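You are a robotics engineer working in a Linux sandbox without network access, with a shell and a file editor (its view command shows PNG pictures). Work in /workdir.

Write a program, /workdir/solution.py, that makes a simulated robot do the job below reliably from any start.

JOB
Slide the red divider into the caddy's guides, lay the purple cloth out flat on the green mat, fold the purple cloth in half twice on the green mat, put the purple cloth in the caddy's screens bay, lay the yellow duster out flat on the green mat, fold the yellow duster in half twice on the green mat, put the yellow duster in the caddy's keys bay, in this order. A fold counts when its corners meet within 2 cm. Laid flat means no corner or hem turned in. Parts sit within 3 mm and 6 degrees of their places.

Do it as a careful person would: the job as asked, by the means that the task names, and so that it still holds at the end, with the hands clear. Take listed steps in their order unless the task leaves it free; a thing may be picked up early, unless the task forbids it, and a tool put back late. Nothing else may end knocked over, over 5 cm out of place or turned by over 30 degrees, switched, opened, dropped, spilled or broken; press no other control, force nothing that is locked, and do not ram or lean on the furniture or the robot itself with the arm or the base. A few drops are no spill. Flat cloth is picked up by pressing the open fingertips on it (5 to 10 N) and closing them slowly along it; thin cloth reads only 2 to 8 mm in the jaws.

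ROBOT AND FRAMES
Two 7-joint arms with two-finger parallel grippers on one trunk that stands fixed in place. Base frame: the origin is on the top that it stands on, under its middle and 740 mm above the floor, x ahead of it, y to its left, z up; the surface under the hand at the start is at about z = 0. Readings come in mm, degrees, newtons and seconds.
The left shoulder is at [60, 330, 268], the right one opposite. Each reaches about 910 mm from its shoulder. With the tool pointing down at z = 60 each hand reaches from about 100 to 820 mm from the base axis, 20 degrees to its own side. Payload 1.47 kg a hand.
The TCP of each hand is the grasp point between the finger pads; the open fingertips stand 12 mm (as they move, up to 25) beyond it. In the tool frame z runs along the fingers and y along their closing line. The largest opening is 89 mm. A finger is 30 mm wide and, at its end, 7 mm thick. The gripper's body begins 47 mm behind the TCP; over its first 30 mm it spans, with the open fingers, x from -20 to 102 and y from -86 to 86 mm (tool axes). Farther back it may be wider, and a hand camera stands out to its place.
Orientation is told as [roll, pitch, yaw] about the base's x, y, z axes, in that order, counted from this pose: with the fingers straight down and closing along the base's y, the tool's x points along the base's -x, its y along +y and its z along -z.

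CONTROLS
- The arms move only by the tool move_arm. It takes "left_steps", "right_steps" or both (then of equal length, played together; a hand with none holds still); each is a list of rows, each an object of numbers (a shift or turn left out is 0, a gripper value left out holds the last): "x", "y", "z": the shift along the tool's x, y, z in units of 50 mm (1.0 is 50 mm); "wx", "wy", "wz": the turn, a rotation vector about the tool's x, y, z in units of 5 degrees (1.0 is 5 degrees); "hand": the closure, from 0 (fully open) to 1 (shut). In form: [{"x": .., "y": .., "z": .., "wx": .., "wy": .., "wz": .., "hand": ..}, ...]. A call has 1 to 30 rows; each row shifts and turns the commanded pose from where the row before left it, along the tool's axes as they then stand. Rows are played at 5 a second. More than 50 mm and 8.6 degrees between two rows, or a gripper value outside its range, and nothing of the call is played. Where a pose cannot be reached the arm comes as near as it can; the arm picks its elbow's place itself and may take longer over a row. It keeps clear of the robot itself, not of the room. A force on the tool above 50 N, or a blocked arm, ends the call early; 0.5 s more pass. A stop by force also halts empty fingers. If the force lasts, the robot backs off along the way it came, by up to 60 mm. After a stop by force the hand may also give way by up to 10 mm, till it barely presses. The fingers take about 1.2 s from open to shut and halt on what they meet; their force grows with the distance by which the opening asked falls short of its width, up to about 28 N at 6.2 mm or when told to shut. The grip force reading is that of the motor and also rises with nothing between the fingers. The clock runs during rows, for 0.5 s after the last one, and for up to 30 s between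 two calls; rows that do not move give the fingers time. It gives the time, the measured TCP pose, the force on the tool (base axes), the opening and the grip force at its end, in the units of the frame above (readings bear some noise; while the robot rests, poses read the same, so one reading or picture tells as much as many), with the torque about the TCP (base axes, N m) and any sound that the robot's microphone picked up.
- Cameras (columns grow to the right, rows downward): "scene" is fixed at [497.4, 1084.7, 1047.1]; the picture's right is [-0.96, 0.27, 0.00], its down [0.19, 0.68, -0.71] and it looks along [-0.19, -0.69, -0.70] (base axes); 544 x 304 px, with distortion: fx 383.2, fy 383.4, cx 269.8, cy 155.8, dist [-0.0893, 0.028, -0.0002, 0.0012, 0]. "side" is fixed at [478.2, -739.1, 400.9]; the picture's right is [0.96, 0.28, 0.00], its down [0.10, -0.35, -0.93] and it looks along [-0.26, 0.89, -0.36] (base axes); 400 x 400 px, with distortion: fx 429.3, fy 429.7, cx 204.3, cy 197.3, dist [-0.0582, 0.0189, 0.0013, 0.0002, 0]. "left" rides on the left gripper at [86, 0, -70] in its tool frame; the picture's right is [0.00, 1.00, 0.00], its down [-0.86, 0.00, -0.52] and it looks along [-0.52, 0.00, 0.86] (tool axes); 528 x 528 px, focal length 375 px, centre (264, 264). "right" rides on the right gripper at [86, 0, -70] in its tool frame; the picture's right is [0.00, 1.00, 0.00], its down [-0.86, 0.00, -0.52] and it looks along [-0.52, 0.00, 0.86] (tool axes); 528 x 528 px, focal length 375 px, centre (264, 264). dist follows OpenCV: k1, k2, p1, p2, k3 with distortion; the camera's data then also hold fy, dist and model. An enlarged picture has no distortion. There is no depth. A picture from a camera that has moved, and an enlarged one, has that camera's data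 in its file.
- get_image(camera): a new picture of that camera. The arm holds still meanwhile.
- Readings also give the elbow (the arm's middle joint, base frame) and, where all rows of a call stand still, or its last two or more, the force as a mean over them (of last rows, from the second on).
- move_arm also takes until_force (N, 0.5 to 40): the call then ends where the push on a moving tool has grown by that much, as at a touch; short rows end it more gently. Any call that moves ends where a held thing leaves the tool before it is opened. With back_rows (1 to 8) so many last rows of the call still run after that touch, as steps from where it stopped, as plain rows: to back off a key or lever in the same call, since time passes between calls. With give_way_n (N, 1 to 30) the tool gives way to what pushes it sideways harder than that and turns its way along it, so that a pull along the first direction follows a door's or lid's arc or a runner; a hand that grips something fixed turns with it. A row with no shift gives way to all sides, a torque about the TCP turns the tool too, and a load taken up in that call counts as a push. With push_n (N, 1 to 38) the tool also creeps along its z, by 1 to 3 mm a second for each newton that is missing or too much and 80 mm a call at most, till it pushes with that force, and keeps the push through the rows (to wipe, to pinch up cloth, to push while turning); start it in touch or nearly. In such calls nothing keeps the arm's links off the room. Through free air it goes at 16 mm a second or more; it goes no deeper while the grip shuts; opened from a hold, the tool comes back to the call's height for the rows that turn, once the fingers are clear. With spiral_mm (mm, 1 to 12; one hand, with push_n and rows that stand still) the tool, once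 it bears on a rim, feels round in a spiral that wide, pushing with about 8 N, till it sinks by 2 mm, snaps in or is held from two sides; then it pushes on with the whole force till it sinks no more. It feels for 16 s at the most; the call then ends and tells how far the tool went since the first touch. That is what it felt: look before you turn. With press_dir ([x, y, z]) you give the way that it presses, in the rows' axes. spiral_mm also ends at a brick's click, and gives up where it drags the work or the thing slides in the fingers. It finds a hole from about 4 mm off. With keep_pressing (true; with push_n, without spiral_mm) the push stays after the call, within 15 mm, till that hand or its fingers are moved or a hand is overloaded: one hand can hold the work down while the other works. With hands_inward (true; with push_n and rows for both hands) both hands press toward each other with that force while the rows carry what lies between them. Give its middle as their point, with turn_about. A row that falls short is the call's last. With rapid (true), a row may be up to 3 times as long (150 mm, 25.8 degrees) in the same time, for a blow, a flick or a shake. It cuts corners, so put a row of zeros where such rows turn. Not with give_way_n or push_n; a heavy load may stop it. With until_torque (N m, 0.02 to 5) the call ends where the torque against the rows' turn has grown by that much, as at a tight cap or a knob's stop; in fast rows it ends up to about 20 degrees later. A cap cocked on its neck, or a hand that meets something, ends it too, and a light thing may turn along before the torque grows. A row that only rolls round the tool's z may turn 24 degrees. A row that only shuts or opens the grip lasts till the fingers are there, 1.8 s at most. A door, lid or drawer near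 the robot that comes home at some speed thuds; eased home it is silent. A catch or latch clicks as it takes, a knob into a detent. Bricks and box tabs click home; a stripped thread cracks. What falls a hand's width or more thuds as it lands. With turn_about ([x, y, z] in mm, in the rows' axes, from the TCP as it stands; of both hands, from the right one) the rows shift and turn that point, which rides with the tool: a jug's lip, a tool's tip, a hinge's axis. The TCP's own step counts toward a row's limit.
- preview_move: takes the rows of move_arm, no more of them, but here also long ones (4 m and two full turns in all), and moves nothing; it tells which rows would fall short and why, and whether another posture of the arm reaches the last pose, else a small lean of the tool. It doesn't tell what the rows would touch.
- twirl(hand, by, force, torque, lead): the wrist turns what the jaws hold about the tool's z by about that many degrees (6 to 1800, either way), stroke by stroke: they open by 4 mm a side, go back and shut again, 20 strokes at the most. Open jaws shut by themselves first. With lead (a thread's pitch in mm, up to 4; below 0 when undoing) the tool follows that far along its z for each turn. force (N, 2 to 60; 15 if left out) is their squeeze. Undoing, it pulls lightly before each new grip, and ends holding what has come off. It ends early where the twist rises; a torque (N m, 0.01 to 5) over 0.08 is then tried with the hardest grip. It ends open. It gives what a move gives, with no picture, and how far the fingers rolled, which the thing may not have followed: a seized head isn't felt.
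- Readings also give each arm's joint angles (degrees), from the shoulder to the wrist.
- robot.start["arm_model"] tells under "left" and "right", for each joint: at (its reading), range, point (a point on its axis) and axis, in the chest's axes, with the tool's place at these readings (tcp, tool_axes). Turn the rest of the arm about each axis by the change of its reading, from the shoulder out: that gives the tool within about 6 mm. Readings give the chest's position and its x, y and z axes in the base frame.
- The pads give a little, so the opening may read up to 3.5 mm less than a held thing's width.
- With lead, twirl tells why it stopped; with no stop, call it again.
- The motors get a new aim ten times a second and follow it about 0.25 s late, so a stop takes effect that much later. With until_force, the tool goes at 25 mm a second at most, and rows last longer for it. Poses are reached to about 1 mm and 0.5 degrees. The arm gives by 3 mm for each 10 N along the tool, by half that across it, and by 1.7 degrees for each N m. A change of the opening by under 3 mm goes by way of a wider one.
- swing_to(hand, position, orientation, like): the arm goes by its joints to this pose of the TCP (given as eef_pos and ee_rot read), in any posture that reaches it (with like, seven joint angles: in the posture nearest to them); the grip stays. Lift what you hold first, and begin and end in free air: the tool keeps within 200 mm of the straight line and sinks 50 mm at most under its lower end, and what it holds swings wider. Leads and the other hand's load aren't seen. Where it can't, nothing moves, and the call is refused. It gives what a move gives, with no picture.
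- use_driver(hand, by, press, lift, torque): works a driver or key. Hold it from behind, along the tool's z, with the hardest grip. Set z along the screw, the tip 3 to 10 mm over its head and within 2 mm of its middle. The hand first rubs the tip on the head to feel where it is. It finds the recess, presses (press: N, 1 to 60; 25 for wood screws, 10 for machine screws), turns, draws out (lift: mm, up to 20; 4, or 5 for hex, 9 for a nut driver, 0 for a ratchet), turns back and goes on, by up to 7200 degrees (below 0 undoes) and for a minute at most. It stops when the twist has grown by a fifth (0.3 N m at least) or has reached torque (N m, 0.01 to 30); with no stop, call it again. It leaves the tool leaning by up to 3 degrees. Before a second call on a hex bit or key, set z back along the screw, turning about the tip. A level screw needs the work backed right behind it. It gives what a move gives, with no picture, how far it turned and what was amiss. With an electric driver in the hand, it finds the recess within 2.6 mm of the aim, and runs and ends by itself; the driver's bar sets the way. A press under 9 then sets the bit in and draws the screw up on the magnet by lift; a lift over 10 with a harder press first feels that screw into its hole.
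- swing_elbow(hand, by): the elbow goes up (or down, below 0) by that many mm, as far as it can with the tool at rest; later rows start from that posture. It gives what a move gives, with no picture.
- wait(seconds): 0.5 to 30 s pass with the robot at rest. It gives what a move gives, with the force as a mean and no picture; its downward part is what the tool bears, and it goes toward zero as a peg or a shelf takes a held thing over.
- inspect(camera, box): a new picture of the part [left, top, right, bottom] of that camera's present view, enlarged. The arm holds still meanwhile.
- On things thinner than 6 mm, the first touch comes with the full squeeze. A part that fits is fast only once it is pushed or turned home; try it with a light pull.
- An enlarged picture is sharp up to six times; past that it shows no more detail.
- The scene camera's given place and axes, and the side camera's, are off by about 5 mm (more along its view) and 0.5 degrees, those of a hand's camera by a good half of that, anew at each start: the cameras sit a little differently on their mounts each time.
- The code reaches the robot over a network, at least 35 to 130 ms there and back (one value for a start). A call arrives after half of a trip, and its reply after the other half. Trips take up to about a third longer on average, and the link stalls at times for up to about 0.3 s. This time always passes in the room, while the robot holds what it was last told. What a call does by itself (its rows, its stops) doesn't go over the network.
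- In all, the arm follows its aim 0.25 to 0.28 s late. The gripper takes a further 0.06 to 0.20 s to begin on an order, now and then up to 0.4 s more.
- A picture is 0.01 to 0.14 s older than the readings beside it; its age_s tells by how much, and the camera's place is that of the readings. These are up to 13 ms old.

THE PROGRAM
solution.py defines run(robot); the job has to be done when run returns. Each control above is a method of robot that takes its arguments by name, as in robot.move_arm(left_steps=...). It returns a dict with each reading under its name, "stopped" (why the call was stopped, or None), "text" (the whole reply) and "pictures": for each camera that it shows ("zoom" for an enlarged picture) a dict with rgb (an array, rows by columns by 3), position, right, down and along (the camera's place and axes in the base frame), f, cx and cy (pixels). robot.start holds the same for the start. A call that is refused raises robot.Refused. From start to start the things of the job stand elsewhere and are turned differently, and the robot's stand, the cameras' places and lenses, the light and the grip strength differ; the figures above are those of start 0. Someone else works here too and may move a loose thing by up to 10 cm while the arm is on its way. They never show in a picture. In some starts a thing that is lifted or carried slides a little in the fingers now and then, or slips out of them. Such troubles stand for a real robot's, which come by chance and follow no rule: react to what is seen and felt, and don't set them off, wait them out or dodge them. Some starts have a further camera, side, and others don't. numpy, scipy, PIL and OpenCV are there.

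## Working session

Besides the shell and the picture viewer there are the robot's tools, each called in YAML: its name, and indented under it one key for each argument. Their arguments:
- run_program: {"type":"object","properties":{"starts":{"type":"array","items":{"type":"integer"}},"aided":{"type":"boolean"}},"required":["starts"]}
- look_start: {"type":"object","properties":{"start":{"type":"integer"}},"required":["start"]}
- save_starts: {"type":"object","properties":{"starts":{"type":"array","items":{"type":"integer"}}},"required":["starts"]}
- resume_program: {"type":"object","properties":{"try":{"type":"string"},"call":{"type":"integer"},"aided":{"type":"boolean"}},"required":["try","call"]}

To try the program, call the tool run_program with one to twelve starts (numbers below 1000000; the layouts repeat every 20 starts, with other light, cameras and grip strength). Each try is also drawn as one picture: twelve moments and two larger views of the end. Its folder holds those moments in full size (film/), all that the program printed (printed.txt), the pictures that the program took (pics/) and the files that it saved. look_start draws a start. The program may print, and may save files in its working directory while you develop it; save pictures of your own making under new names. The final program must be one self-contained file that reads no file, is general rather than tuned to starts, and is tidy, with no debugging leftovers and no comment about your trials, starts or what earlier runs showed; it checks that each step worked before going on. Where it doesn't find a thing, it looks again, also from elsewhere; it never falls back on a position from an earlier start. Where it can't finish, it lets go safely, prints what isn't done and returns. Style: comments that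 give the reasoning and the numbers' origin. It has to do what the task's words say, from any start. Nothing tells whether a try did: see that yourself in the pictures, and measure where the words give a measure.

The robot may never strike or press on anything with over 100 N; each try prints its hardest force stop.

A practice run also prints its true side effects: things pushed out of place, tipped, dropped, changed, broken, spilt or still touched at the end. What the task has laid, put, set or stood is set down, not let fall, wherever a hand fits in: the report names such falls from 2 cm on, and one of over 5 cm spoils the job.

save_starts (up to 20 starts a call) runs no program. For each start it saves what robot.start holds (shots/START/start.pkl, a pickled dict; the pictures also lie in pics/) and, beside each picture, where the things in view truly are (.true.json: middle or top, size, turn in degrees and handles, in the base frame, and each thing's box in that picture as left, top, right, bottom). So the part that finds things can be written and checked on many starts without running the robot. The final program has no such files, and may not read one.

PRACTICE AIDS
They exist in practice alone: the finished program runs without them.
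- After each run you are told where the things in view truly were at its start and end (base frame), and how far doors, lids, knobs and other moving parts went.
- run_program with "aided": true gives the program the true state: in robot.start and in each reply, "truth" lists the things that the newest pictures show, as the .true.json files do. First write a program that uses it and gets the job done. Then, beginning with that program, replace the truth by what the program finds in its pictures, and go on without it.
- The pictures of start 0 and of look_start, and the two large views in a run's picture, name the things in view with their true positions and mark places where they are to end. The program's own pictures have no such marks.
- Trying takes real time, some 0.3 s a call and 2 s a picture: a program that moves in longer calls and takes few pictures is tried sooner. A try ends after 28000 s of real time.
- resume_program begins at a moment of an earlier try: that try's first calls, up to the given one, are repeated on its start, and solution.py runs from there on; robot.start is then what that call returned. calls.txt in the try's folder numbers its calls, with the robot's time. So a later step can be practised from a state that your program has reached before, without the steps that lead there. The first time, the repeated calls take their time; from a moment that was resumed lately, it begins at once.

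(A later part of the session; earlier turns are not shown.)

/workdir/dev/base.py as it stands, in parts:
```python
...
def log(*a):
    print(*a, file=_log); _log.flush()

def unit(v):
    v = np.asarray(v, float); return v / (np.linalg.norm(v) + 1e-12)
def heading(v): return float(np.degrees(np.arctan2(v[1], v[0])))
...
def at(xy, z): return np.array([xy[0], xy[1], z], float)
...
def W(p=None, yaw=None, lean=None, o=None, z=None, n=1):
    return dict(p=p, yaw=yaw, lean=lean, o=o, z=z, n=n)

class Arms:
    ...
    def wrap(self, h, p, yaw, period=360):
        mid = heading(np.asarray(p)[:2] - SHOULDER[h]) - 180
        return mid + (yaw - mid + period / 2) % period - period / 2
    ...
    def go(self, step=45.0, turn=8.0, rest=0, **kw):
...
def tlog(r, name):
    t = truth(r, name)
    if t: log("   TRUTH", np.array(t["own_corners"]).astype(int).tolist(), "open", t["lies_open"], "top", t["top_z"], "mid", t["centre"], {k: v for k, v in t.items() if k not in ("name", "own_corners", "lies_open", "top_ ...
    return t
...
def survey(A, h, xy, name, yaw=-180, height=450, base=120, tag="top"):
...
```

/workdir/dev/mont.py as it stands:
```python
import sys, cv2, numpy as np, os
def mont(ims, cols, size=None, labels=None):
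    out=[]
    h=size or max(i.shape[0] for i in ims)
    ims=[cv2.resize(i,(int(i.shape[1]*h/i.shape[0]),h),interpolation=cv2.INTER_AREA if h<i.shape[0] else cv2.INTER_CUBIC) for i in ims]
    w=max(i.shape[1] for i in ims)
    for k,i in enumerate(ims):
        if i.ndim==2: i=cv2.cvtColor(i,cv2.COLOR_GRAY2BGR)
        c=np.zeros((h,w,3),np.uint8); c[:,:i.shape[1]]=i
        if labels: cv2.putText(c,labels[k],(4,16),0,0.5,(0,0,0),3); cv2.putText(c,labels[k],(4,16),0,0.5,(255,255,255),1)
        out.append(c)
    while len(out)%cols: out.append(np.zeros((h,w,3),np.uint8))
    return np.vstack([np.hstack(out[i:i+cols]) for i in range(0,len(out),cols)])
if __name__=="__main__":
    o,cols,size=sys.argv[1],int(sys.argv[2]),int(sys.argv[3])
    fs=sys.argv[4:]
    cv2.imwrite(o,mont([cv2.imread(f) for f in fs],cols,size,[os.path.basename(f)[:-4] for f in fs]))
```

```bash
cd /workdir; cut -c1-230 runs/009_start12/log.txt | sed "s/{'box.*//" ; ls runs/009_start12/pics/*zoom.png | tail -30 | tr '\n' ' '; python3 dev/mont.py tmp/m.png 6 260 $(ls runs/009_start12/pics/*zoom.png | tail -26 | head -24)
```

```text
move 3 t=86.7 real=0.6 l [ 291.   191.2  355.5 -179.8  -19.    -0.2] e[-0.5  1.2 -0.3] F[-0.1, -0.4, 1.4] o88.3 
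   TRUTH [[234, 281, 20], [480, 300, 17], [484, 51, 9], [247, 62, 3]] open 0.96 top 20.0 mid [361.0, 173.0, 4.0] {}
CORNER 1 [480. 300.] 30 -0.5
move 13 t=90.0 real=2.0 l [ 471.6  292.2   30.6 -223.     0.2   -0.3] e[-0.9  0.2 -0.4] F[0.6, -1.0, -0.1] o37.7 
move 2 t=90.9 real=1.2 l [ 471.9  292.5   27.6 -223.2    0.1    0. ] e[-0.6  0.5 -3.4] F[-1.52, 1.01, 3.79] o38.1 
   TRUTH [[234, 281, 20], [480, 300, 17], [484, 51, 9], [247, 62, 3]] open 0.96 top 20.0 mid [361.0, 173.0, 4.0] {}
move 3 t=92.2 real=3.3 l [ 473.8  292.4   28.1 -223.2    0.2    0.4] e[-0.8 -1.9  0.5] F[-2.3, -1.7, 6.3] o25.9 
   TRUTH [[237, 290, 17], [483, 300, 19], [486, 52, 7], [248, 61, 5]] open 0.97 top 20.0 mid [364.0, 176.0, 4.0] {}
move 3 t=93.4 real=3.2 l [ 475.9  295.    28.2 -223.3    0.2    0.2] e[-0.9 -1.6  0.1] F[-2.9, -2.3, 5.2] o11.1 
   TRUTH [[244, 297, 17], [475, 294, 19], [492, 59, 8], [252, 62, 11]] open 0.97 top 19.0 mid [371.0, 183.0, 4.0] {}
move 3 t=95.1 real=4.1 l [ 478.8  297.    27.7 -223.6    0.3    0.2] e[-0.2 -1.9 -0.5] F[-4.1, -2.9, 6.4] o2.1 
   TRUTH [[250, 304, 17], [479, 297, 20], [498, 65, 8], [257, 64, 14]] open 0.98 top 20.0 mid [376.0, 189.0, 3.0] {}
move 5 t=96.7 real=4.7 l [ 478.2  299.    27.9 -223.3    0.2   -0.1] e[-0.8  0.1 -1.8] F[0.9, 0.3, 1.6] o2.1 
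move 2 t=97.9 real=2.4 l [ 477.8  299.5   28.  -223.3    0.1    0. ] e[-1.2  0.6 -1.7] F[0.98, 0.6, 2.24] o10.3 
   TRUTH [[250, 302, 17], [481, 302, 20], [500, 67, 7], [259, 64, 14]] open 0.98 top 20.0 mid [376.0, 190.0, 3.0] {}
move 8 t=100.7 real=4.0 l [ 479.6  300.5   56.1 -223.3    0.3   -0.1] e[ 0.6  1.6 -3.9] F[0.4, -0.4, 0.0] o59.6 
   TRUTH [[274, 328, 18], [516, 337, 11], [522, 91, 5], [282, 90, 16]] open 0.98 top 21.0 mid [400.0, 215.0, 3.0] {}
CORNER 0 [274. 328.] 38 -1
move 15 t=104.3 real=2.6 l [ 281.1  315.5   28.7 -150.9    0.1   -0.2] e[-0.3  0.6 -2.3] F[-0.5, -0.2, -0.2] o46.4 
move 2 t=105.3 real=2.1 l [ 281.7  314.5   25.9 -150.9   -0.1    0.2] e[ 0.3 -0.4 -5.1] F[-0.95, -0.94, 4.42] o47.3 
   TRUTH [[274, 328, 18], [516, 337, 11], [522, 91, 5], [282, 90, 16]] open 0.98 top 21.0 mid [400.0, 215.0, 3.0] {}
move 3 t=106.5 real=2.7 l [ 280.7  320.7   27.7 -150.7   -0.6    0.6] e[ 3.1 -0.9  1.8] F[2.6, -5.6, 8.6] o30.6 
   TRUTH [[272, 332, 16], [515, 337, 12], [519, 92, 4], [280, 99, 18]] open 0.98 top 22.0 mid [398.0, 218.0, 3.0] {}
move 3 t=107.7 real=2.5 l [ 276.4  328.7   28.3 -150.7   -0.3    0.3] e[2.6 0.4 0.6] F[2.0, -3.4, 6.9] o14.8 
   TRUTH [[278, 326, 13], [512, 335, 14], [511, 97, 3], [275, 111, 21]] open 0.95 top 24.0 mid [391.0, 224.0, 4.0] {}
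move 3 t=109.0 real=3.1 l [ 272.2  335.3   27.8 -150.7   -0.3    0.3] e[ 2.1  0.3 -0.5] F[2.3, -3.1, 6.2] o1.6 
   TRUTH [[270, 334, 14], [505, 341, 14], [504, 101, 2], [269, 119, 21]] open 0.95 top 23.0 mid [385.0, 230.0, 4.0] {}
move 5 t=110.6 real=4.6 l [ 269.1  336.2   28.  -150.7   -0.2   -0. ] e[-1.   1.2 -1.8] F[-0.1, -1.3, 5.4] o1.6 
move 2 t=112.8 real=4.6 l [ 269.3  336.4   28.7 -150.7   -0.2   -0. ] e[-0.8  1.4 -1.1] F[-0.13, 0.27, 0.7] o9.1 
   TRUTH [[265, 338, 15], [505, 342, 14], [504, 101, 2], [269, 119, 21]] open 0.95 top 23.0 mid [386.0, 230.0, 4.0] {}
move 8 t=116.6 real=8.7 l [ 268.5  335.3   58.3 -150.6    0.    -0.1] e[-1.6  0.3 -1.7] F[-0.1, -0.4, 0.4] o60.2 
   TRUTH [[251, 380, 16], [492, 358, 15], [482, 117, 6], [249, 144, 20]] open 0.95 top 23.0 mid [369.0, 251.0, 4.0] {}
move 6 t=118.6 real=1.3 l [ 330.4  500.2  248.  -180.     0.1   -0.1] e[ 0.4  0.2 -2. ] F[0.4, -0.3, -0.2] o60.2 
CORNER 3 [249. 144.] 24 0
move 15 t=122.2 real=3.8 r [256.  146.1  31.4 -75.4  -0.1  -0. ] e[-0.7  0.1  0.4] F[0.4, 0.4, 0.2] o32.1 
move 2 t=123.2 real=2.6 r [256.4 146.4  28.  -75.4  -0.3  -0.1] e[-0.3  0.4 -3. ] F[-0.06, -0.83, 1.76] o32.1 
   TRUTH [[251, 380, 15], [492, 358, 15], [482, 117, 6], [248, 141, 17]] open 0.95 top 20.0 mid [369.0, 251.0, 4.0] {}
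move 3 t=125.1 real=5.4 r [259.2 147.8  28.2 -75.5  -0.6  -0.2] e[2.5 1.8 0.2] F[3.01, -0.77, 5.58] o19.6 
   TRUTH [[251, 380, 15], [492, 358, 15], [482, 117, 6], [251, 145, 20]] open 0.95 top 20.0 mid [369.0, 251.0, 4.0] {}
move 3 t=126.9 real=4.0 r [259.6 148.3  28.1 -75.6  -0.6  -0.5] e[ 2.9  2.3 -0.1] F[3.65, 0.57, 6.19] o10.0 
   TRUTH [[251, 380, 15], [492, 358, 15], [481, 116, 5], [254, 154, 26]] open 0.95 top 26.0 mid [368.0, 251.0, 4.0] {}
move 3 t=128.6 real=3.5 r [258.3 149.   27.7 -75.5  -0.5  -0.4] e[ 1.6  3.  -0.4] F[2.38, 0.22, 6.75] o2.0 
   TRUTH [[251, 380, 16], [491, 358, 15], [475, 113, 3], [256, 156, 28]] open 0.95 top 28.0 mid [365.0, 250.0, 3.0] {}
move 5 t=130.2 real=4.4 r [256.8 147.9  27.8 -75.5  -0.   -0.2] e[ 0.1  1.9 -1.9] F[-0.4, -0.7, 8.0] o2.0 
move 2 t=131.8 real=3.5 r [256.8 147.8  28.4 -75.5  -0.   -0.2] e[ 0.1  1.8 -1.3] F[-0.82, -0.37, 1.51] o9.3 
   TRUTH [[248, 380, 14], [490, 356, 17], [473, 112, 5], [252, 153, 28]] open 0.96 top 28.0 mid [364.0, 249.0, 4.0] {}
move 8 t=134.5 real=7.0 r [257.  145.2  55.3 -75.4   0.1  -0.1] e[ 0.3 -0.8 -4.7] F[0.2, -0.7, -0.9] o60.1 
   TRUTH [[238, 371, 17], [475, 329, 18], [439, 87, 5], [200, 138, 15]] open 0.96 top 18.0 mid [342.0, 232.0, 4.0] {}
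CORNER 2 [439.  87.] 45 -0.5
move 13 t=137.7 real=3.5 r [ 426.7  100.2   25.6 -138.1    0.1   -0.1] e[ 0.1 -0.6 -5.4] F[0.5, 0.4, 0.5] o53.0 
move 2 t=138.7 real=2.3 r [ 426.5  101.4   24.9 -137.8    0.3   -0.4] e[-0.1  0.6 -6.1] F[-1.84, -1.39, 4.8] o53.5 
   TRUTH [[238, 371, 17], [475, 329, 18], [439, 87, 5], [200, 139, 15]] open 0.96 top 18.0 mid [342.0, 232.0, 4.0] {}
move 3 t=139.9 real=3.6 r [ 427.8  102.1   27.5 -137.9    0.3   -0.5] e[-1.8  4.6  2.6] F[-3.1, 3.8, 7.3] o34.9 
   TRUTH [[240, 370, 16], [476, 327, 17], [438, 90, 5], [207, 136, 19]] open 0.96 top 19.0 mid [345.0, 230.0, 4.0] {}
move 3 t=141.2 real=3.3 r [ 430.8   99.4   28.3 -137.8    0.2   -0.9] e[-1.7  5.2  0.8] F[-3.6, 3.4, 8.0] o16.9 
   TRUTH [[245, 358, 17], [479, 319, 16], [433, 91, 11], [217, 127, 20]] open 0.94 top 21.0 mid [351.0, 220.0, 4.0] {}
move 3 t=142.4 real=3.4 r [ 434.6   95.    27.9 -138.1    0.1   -0.6] e[-0.9  4.1 -0.4] F[-1.5, 2.1, 6.5] o1.9 
   TRUTH [[248, 349, 17], [483, 313, 16], [435, 96, 10], [224, 119, 20]] open 0.92 top 22.0 mid [356.0, 213.0, 5.0] {}
move 5 t=144.0 real=4.2 r [ 434.9   92.3   27.8 -138.2    0.1   -0.1] e[-0.6  1.4 -2.1] F[-2.3, -0.7, 6.4] o1.9 
move 2 t=146.0 real=3.9 r [ 435.1   92.2   28.3 -138.2    0.1   -0.1] e[-0.4  1.3 -1.6] F[0.02, -0.12, 1.08] o9.8 
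   TRUTH [[251, 344, 17], [486, 307, 16], [437, 89, 10], [226, 116, 20]] open 0.92 top 21.0 mid [358.0, 208.0, 5.0] {}
move 8 t=148.8 real=7.4 r [ 436.5   90.1   56.  -137.9   -0.1   -0.2] e[ 1.  -0.8 -4. ] F[0.2, 1.4, -1.2] o59.5 
   TRUTH [[263, 312, 17], [500, 285, 16], [481, 47, 5], [250, 88, 21]] open 0.92 top 21.0 mid [377.0, 182.0, 5.0] {}
move 7 t=151.5 real=2.4 r [ 331.1 -119.2  196.  -149.9   -0.1    0.1] e[ 1.1  0.8 -4. ] F[-0.3, 0.6, -1.2] o59.5 
move 8 t=153.7 real=1.9 l [ 291.8  252.2  354.4 -180.   -18.8   -0.3] e[ 0.3  2.2 -1.4] F[0.9, -0.3, -0.9] o88.9 
move 4 t=155.4 real=0.9 l [ 289.9  131.8  355.2 -180.   -18.8   -0.2] e[-1.6  1.8 -0.6] F[0.0, 0.0, 0.2] o88.9 
   TRUTH [[263, 312, 17], [500, 285, 16], [481, 47, 5], [250, 88, 21]] open 0.92 top 21.0 mid [377.0, 182.0, 5.0] {}
runs/009_start12/pics/071_zoom.png runs/009_start12/pics/077_zoom.png runs/009_start12/pics/079_zoom.png runs/009_start12/pics/081_zoom.png runs/009_start12/pics/083_zoom.png runs/009_start12/pics/087_zoom.png runs/009_start12/pics/089_zoom.png runs/009_start12/pics/093_zoom.png runs/009_start12/pics/095_zoom.png runs/009_start12/pics/097_zoom.png runs/009_start12/pics/099_zoom.png runs/009_start12/pics/103_zoom.png runs/009_start12/pics/106_zoom.png runs/009_start12/pics/111_zoom.png runs/009_start12/pics/113_zoom.png runs/009_start12/pics/115_zoom.png runs/009_start12/pics/117_zoom.png runs/009_start12/pics/121_zoom.png runs/009_start12/pics/123_zoom.png runs/009_start12/pics/127_zoom.png runs/009_start12/pics/129_zoom.png runs/009_start12/pics/131_zoom.png runs/009_start12/pics/133_zoom.png runs/009_start12/pics/137_zoom.png runs/009_start12/pics/139_zoom.png runs/009_start12/pics/144_zoom.png runs/009_start12/pics/147_zoom.png 
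```

View /workdir/tmp/m.png

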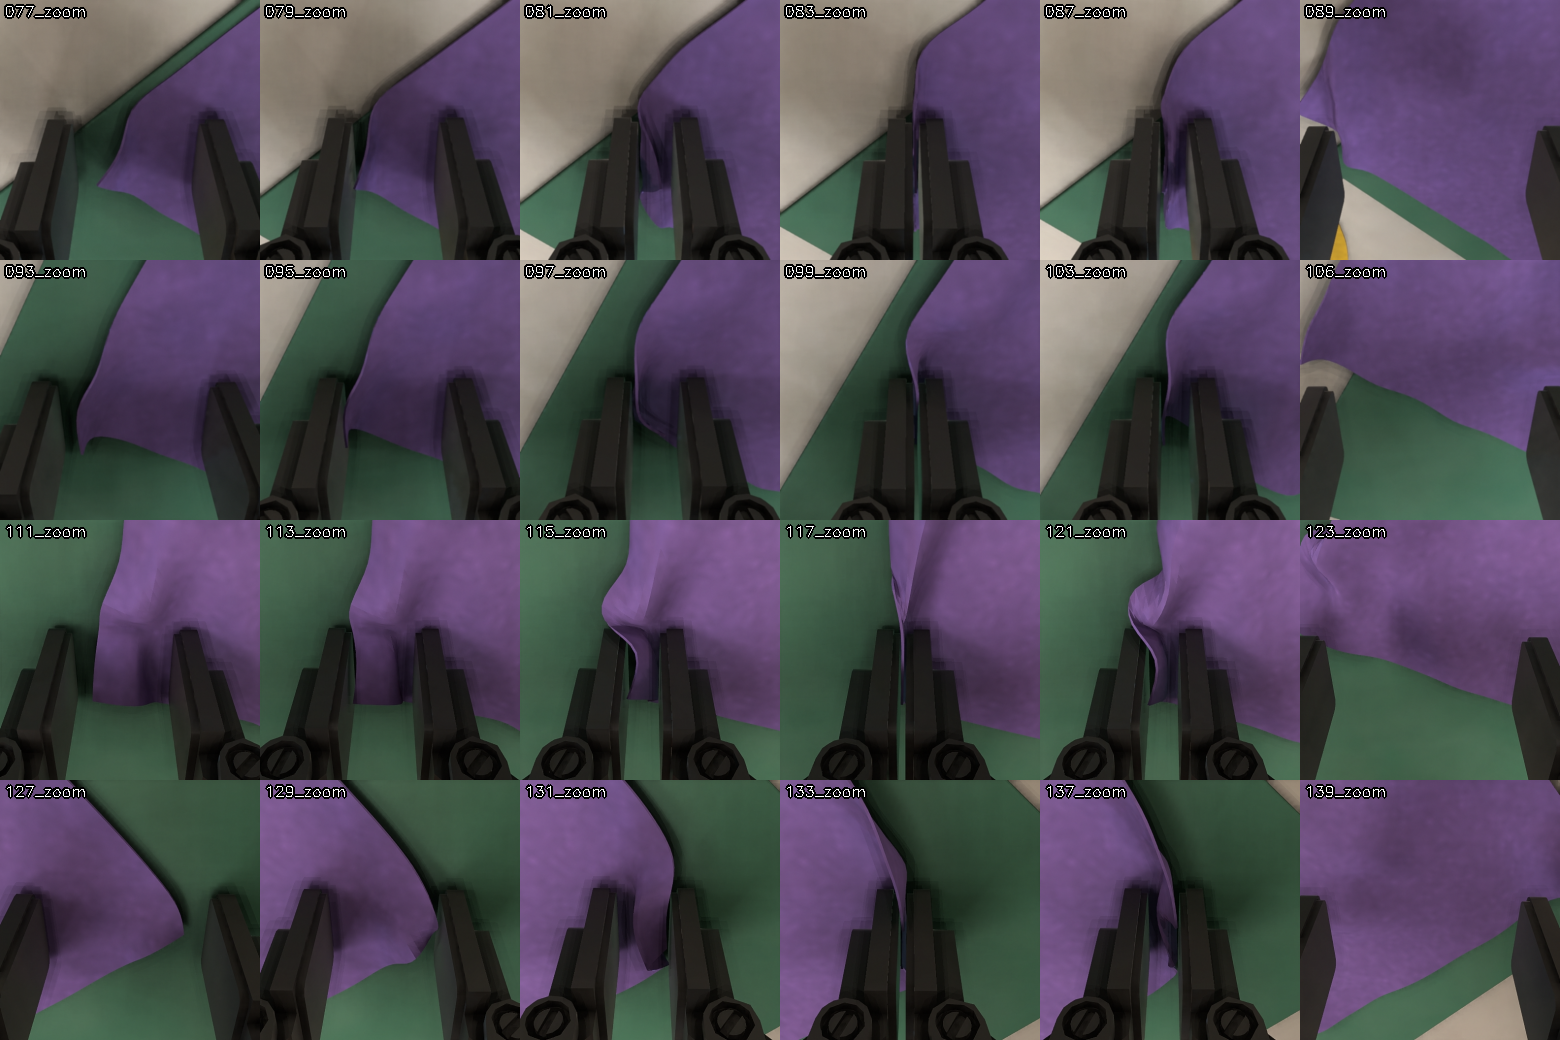

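```bash
cd /workdir && cat > dev/e8.py <<'EOF'
def tips(A, h, N):
    r = A.robot.inspect(camera=h, box=[104, 130, 424, 450]); return tlog(r, N)
def run(robot):
    A = Arms(robot); N = "purple cloth"
    t = survey(A, "left", np.array([350, 190]), N, base=0)
    C = np.array(t["own_corners"])[:, :2]; mid = C.mean(0)
    for h, g, cs, pin, py in (("left", "right", (1, 0), mid + [0, -30], -270), ("right", "left", (2, 3), mid + [0, 30], -90)):
        A.go(**{h: W([350, 400 if h == "left" else -20, 200], -180, (0, 0))})
        A.go(**{g: [W(at(pin, 150), py, (0, 0), 20), W(z=40), W(z=32, n=2)]})
        A.go(**{g: W(n=3)}, push_n=12, keep_pressing=True)
        for j, i in enumerate(cs):
            p = np.array(t["own_corners"])[i, :2]; n = unit(mid - p)
            yaw = A.wrap(h, p, heading(n) + 90, 180)
            if h == "right": yaw = (yaw + 290) % 180 - 290
            else: yaw = (yaw + 200) % 180 - 200
            log("CORNER", i, p, yaw)
            A.go(**{h: [W(at(p + n * 35, 100), yaw, (0, 0), 0), W(z=37, n=3), W(z=31, n=2)]})
            if j == 0:
                A.go(**{h: W(n=3)}, push_n=2); tips(A, h, N)
                for d in (15, 0, -15, -30):
                    A.go(**{h: W(p + n * d, n=3)}, push_n=2); tips(A, h, N)
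            else:
                A.go(**{h: W(z=31)}); tips(A, h, N)
                for d in (15, 5, -5, -15):
                    A.go(**{h: W(at(p + n * d, 31), n=2)}); A.go(**{h: W(n=6)}, push_n=10); A.go(**{h: W(z=31)}); tips(A, h, N)
            A.go(**{h: W(at(p, 60), o=60)}); t = tips(A, h, N)
        A.go(**{g: W(z=150)})
    A.go(right=W([330, -120, 200], -150))
    survey(A, "left", np.array([350, 190]), N)
    robot.wait(seconds=20); tlog(robot.get_image(camera="left"), N)
EOF
sed -i 's/, {k: v for k, v in t.items() if k not in ("name", "own_corners", "lies_open", "top_z", "centre", "corners")})/)/' dev/base.py
cat dev/base.py dev/e8.py > solution.py
```

```text
(no output)
```

resume_program:
  try: "006_start12"
  call: 57
  aided: true

```text
start 12: the program ran to its end; ended at 197 s after 87 calls; force stops 2, the hardest at 50 N; side effects: none; picture: runs/010_start12/film.png
truly, at the start (base frame, mm): red divider middle [273.0, -20.0, 34.0], turned 2.0 degrees; purple cloth middle [249.0, 497.0, 20.0], its own corners [[263.0, 506.0, 1.0], [242.0, 410.0, 1.0], [243.0, 420.0, 2.0], [193.0, 580.0, 1.0]], 21% lying open; green mat top [320.0, 190.0, 2.0], turned 90.0 degrees; caddy's screens bay top [240.0, -165.0, 4.0], turned -90.0 degrees; yellow duster middle [456.0, 494.0, 20.0], its own corners [[497.0, 484.0, 1.0], [463.0, 382.0, 1.0], [393.0, 466.0, 38.0], [493.0, 584.0, 1.0]], 28% lying open; caddy's keys bay top [420.0, -165.0, 4.0], turned -90.0 degrees; divider stand middle [273.0, -20.0, 11.0], turned 2.0 degrees; cleaning caddy middle [330.0, -165.0, 23.0], turned -90.0 degrees
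truly, at the end (base frame, mm): red divider middle [275.0, -34.0, 34.0], turned 3.0 degrees; purple cloth middle [362.0, 172.0, 3.0], its own corners [[235.0, 287.0, 13.0], [489.0, 304.0, 9.0], [488.0, 50.0, 3.0], [237.0, 52.0, 3.0]], 95% lying open; green mat top [320.0, 190.0, 2.0], turned 90.0 degrees; caddy's screens bay top [240.0, -165.0, 4.0], turned -90.0 degrees; yellow duster middle [456.0, 494.0, 20.0], its own corners [[497.0, 484.0, 1.0], [463.0, 382.0, 1.0], [393.0, 466.0, 38.0], [493.0, 584.0, 1.0]], 28% lying open; caddy's keys bay top [420.0, -165.0, 4.0], turned -90.0 degrees; cleaning caddy middle [330.0, -165.0, 23.0], turned -90.0 degrees; divider stand middle [274.0, -31.0, 11.0], turned 3.0 degrees; lead plug middle [260.0, -408.0, 7.0], turned 0.0 degrees; lead plug middle [296.0, -428.0, 7.0], turned 0.0 degrees; lead plug middle [188.0, -398.0, 7.0], turned 0.0 degrees; lead plug middle [224.0, -448.0, 7.0], turned 0.0 degrees; lead plug middle [152.0, -458.0, 7.0], turned 0.0 degrees
```

```bash
cd /workdir; grep -E "TRUTH|CORNER|force" runs/010_start12/log.txt | cut -c1-200 ; python3 dev/mont.py tmp/m.png 6 220 $(ls runs/010_start12/pics/*zoom.png | tail -26)
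```

```text
   TRUTH [[234, 281, 20], [480, 300, 17], [484, 51, 9], [247, 62, 3]] open 0.96 top 20.0 mid [361.0, 173.0, 4.0]
CORNER 1 [480. 300.] -43.19003231417065
   TRUTH [[234, 281, 20], [480, 300, 17], [484, 51, 9], [247, 62, 3]] open 0.96 top 20.0 mid [361.0, 173.0, 4.0]
   TRUTH [[240, 288, 17], [480, 303, 25], [489, 58, 6], [248, 61, 3]] open 0.95 top 25.0 mid [365.0, 177.0, 4.0]
   TRUTH [[241, 287, 18], [492, 315, 3], [489, 58, 6], [248, 61, 3]] open 0.95 top 20.0 mid [365.0, 177.0, 4.0]
   TRUTH [[241, 287, 18], [491, 313, 2], [489, 58, 5], [248, 61, 3]] open 0.94 top 20.0 mid [364.0, 177.0, 4.0]
   TRUTH [[241, 287, 18], [488, 307, 9], [489, 58, 5], [248, 61, 3]] open 0.93 top 20.0 mid [364.0, 176.0, 4.0]
   TRUTH [[241, 287, 18], [488, 307, 9], [489, 58, 5], [248, 61, 3]] open 0.93 top 20.0 mid [364.0, 176.0, 4.0]
CORNER 0 [241. 287.] -133.34592913274432
   TRUTH [[241, 287, 18], [488, 307, 9], [489, 58, 5], [248, 61, 3]] open 0.93 top 20.0 mid [364.0, 176.0, 4.0]
move 6 t=115.5 real=2.8 l [ 251.3  276.5   28.7 -133.3    0.4   -0.1] e[-0.6 -0.2 -2.3] F[-2.43, 0.04, 6.32] o0.0 stopped in row 4 (left hand): the force on the tool passed its limit at 50 N (the read
   TRUTH [[240, 294, 12], [488, 307, 9], [489, 58, 5], [248, 61, 3]] open 0.94 top 20.0 mid [364.0, 176.0, 4.0]
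move 6 t=119.0 real=2.7 l [ 246.5  282.3   27.5 -133.3    0.3    0. ] e[ 1.9 -1.3 -3.5] F[-2.63, 0.34, 7.82] o0.0 stopped in row 4 (left hand): the force on the tool passed its limit at 50 N (the read
   TRUTH [[239, 296, 10], [488, 307, 9], [489, 58, 5], [248, 61, 3]] open 0.94 top 20.0 mid [364.0, 176.0, 4.0]
   TRUTH [[239, 298, 2], [488, 307, 9], [489, 58, 5], [248, 61, 3]] open 0.94 top 20.0 mid [364.0, 176.0, 4.0]
   TRUTH [[238, 299, 3], [488, 307, 9], [489, 58, 5], [248, 61, 3]] open 0.94 top 20.0 mid [364.0, 176.0, 4.0]
   TRUTH [[239, 295, 14], [488, 307, 9], [489, 58, 5], [248, 61, 3]] open 0.94 top 20.0 mid [364.0, 176.0, 4.0]
CORNER 2 [489.  58.] -132.11703654746043
   TRUTH [[239, 295, 14], [488, 307, 9], [489, 58, 6], [248, 61, 3]] open 0.93 top 20.0 mid [364.0, 176.0, 4.0]
   TRUTH [[239, 295, 14], [488, 307, 9], [496, 58, 3], [248, 61, 3]] open 0.94 top 20.0 mid [364.0, 176.0, 4.0]
   TRUTH [[239, 294, 15], [488, 307, 9], [501, 54, 2], [248, 59, 3]] open 0.95 top 19.0 mid [366.0, 175.0, 4.0]
   TRUTH [[239, 294, 15], [488, 307, 9], [499, 55, 2], [248, 59, 3]] open 0.95 top 19.0 mid [366.0, 175.0, 4.0]
   TRUTH [[239, 294, 15], [488, 307, 9], [499, 55, 2], [248, 59, 3]] open 0.95 top 19.0 mid [366.0, 175.0, 4.0]
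   TRUTH [[239, 294, 15], [488, 307, 9], [499, 55, 2], [248, 59, 3]] open 0.95 top 19.0 mid [366.0, 175.0, 4.0]
CORNER 3 [248.  59.] -224.6855367496713
   TRUTH [[239, 294, 14], [488, 307, 9], [499, 55, 2], [250, 59, 3]] open 0.95 top 14.0 mid [366.0, 175.0, 4.0]
   TRUTH [[236, 289, 14], [489, 305, 9], [491, 51, 2], [240, 57, 3]] open 0.95 top 14.0 mid [363.0, 173.0, 3.0]
   TRUTH [[235, 287, 14], [489, 305, 9], [489, 51, 3], [240, 57, 3]] open 0.95 top 14.0 mid [362.0, 172.0, 3.0]
   TRUTH [[235, 287, 13], [489, 304, 9], [488, 50, 3], [238, 55, 2]] open 0.95 top 14.0 mid [362.0, 172.0, 3.0]
   TRUTH [[235, 287, 13], [489, 304, 9], [488, 50, 3], [235, 53, 2]] open 0.95 top 14.0 mid [362.0, 172.0, 3.0]
   TRUTH [[235, 287, 13], [489, 304, 9], [488, 50, 3], [237, 52, 3]] open 0.95 top 14.0 mid [362.0, 172.0, 3.0]
   TRUTH [[235, 287, 13], [489, 304, 9], [488, 50, 3], [237, 52, 3]] open 0.95 top 13.0 mid [362.0, 172.0, 3.0]
   TRUTH [[235, 287, 13], [489, 304, 9], [488, 50, 3], [237, 52, 3]] open 0.95 top 13.0 mid [362.0, 172.0, 3.0]
```

View /workdir/tmp/m.png

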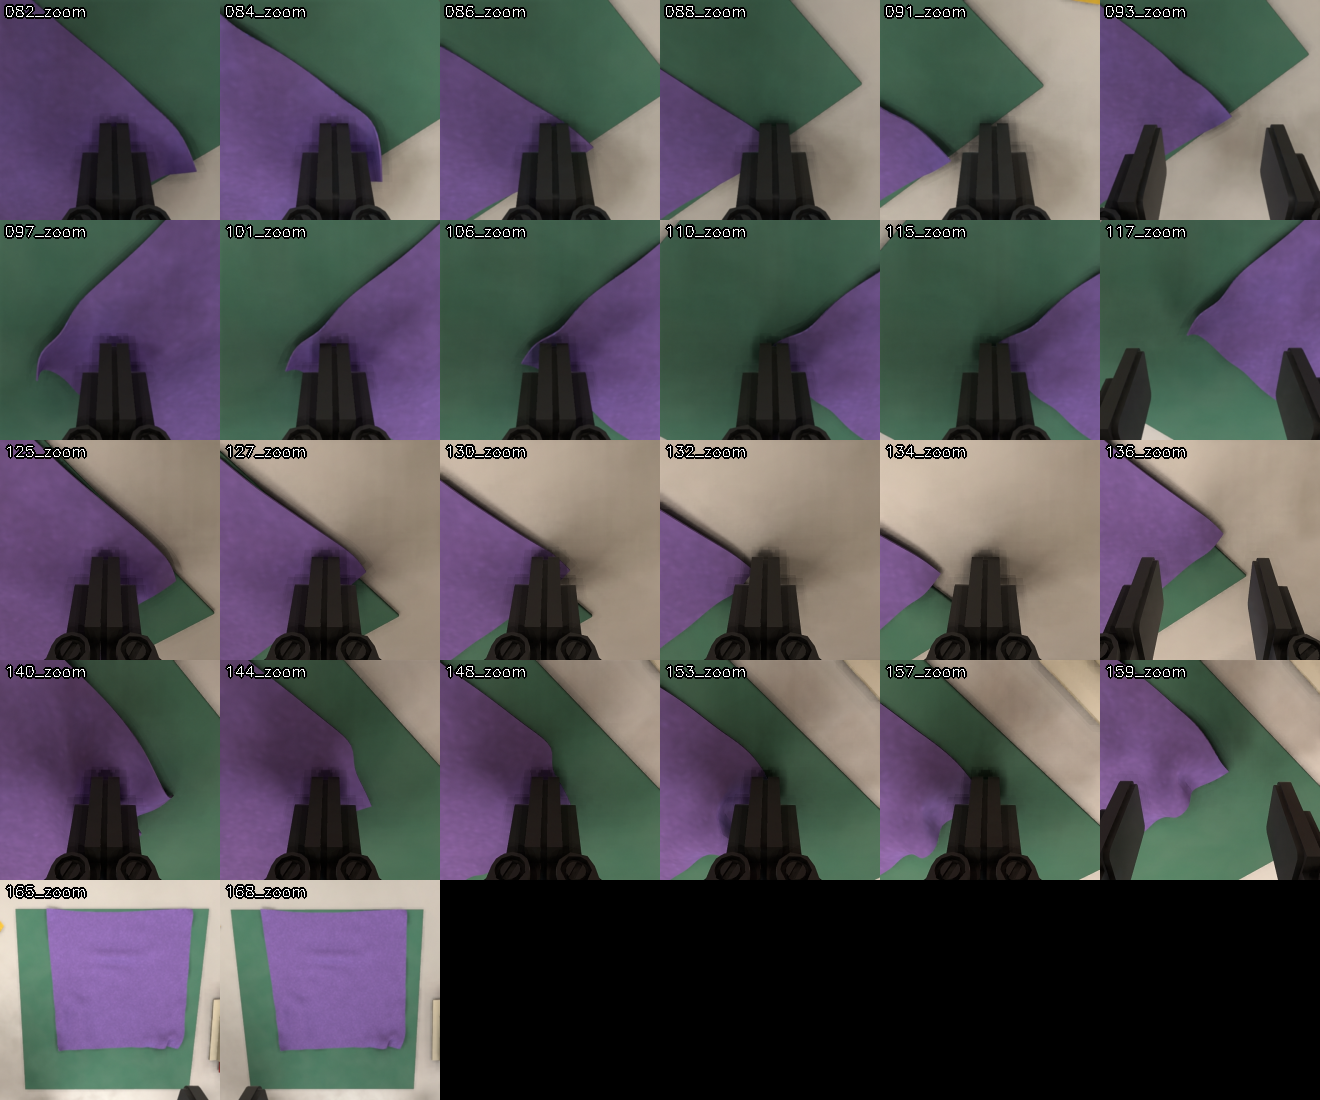

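```bash
cd /workdir && python3 dev/mont.py tmp/m.png 7 200 $(for i in $(seq 0 19); do echo shots/$i/pics/000_left.png; done); ls shots/0/pics
```

```text
000_left.json
000_left.png
000_left.true.json
000_right.json
000_right.png
000_right.true.json
000_scene.json
000_scene.png
000_scene.true.json
000_side.json
000_side.png
000_side.true.json
```

View /workdir/tmp/m.png

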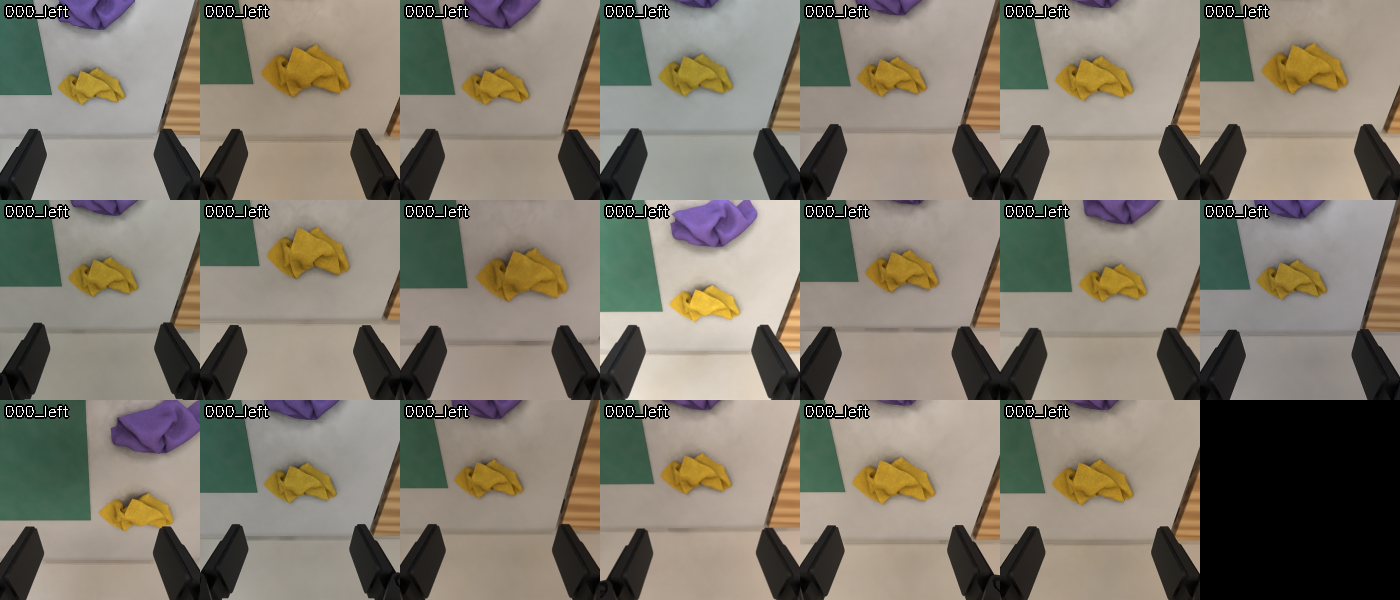

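```bash
cd /workdir && cat > tmp/col.py <<'EOF'
import pickle, numpy as np, cv2, glob
np.set_printoptions(precision=3, suppress=True)
im=np.full((900,900,3),255,np.uint8)
def add(rgb):
    f=cv2.GaussianBlur(rgb.astype(np.float32),(0,0),0.8)
    S=f.sum(2); sat=(f.max(2)-f.min(2))/(f.max(2)+1)
    g=np.median(f[(sat<0.3)&(S>240)&(f.max(2)<250)],0); f=f*g.mean()/g
    S=f.sum(2)+20
    a=(f[...,0]-f[...,1])/S; b=(f[...,2]-f[...,1])/S
    u=np.clip(300+a*800,0,899).astype(int); v=np.clip(400-b*800,0,899).astype(int)
    im[v[::3,::3],u[::3,::3]]=rgb[::3,::3,::-1]
for i in range(20):
    s=pickle.load(open(f'shots/{i}/start.pkl','rb'))
    for c in ('left','right'): add(s['pictures'][c]['rgb'])
for k in np.arange(-0.5,0.8,0.1):
    cv2.line(im,(int(300+k*800),0),(int(300+k*800),899),(0,0,0) if abs(k)<.01 else (200,200,200)); cv2.line(im,(0,int(400-k*800)),(899,int(400-k*800)),(0,0,0) if abs(k)<.01 else (200,200,200))
cv2.imwrite('tmp/m.png',im)
EOF
python3 tmp/col.py
```

```text
(no output)
```

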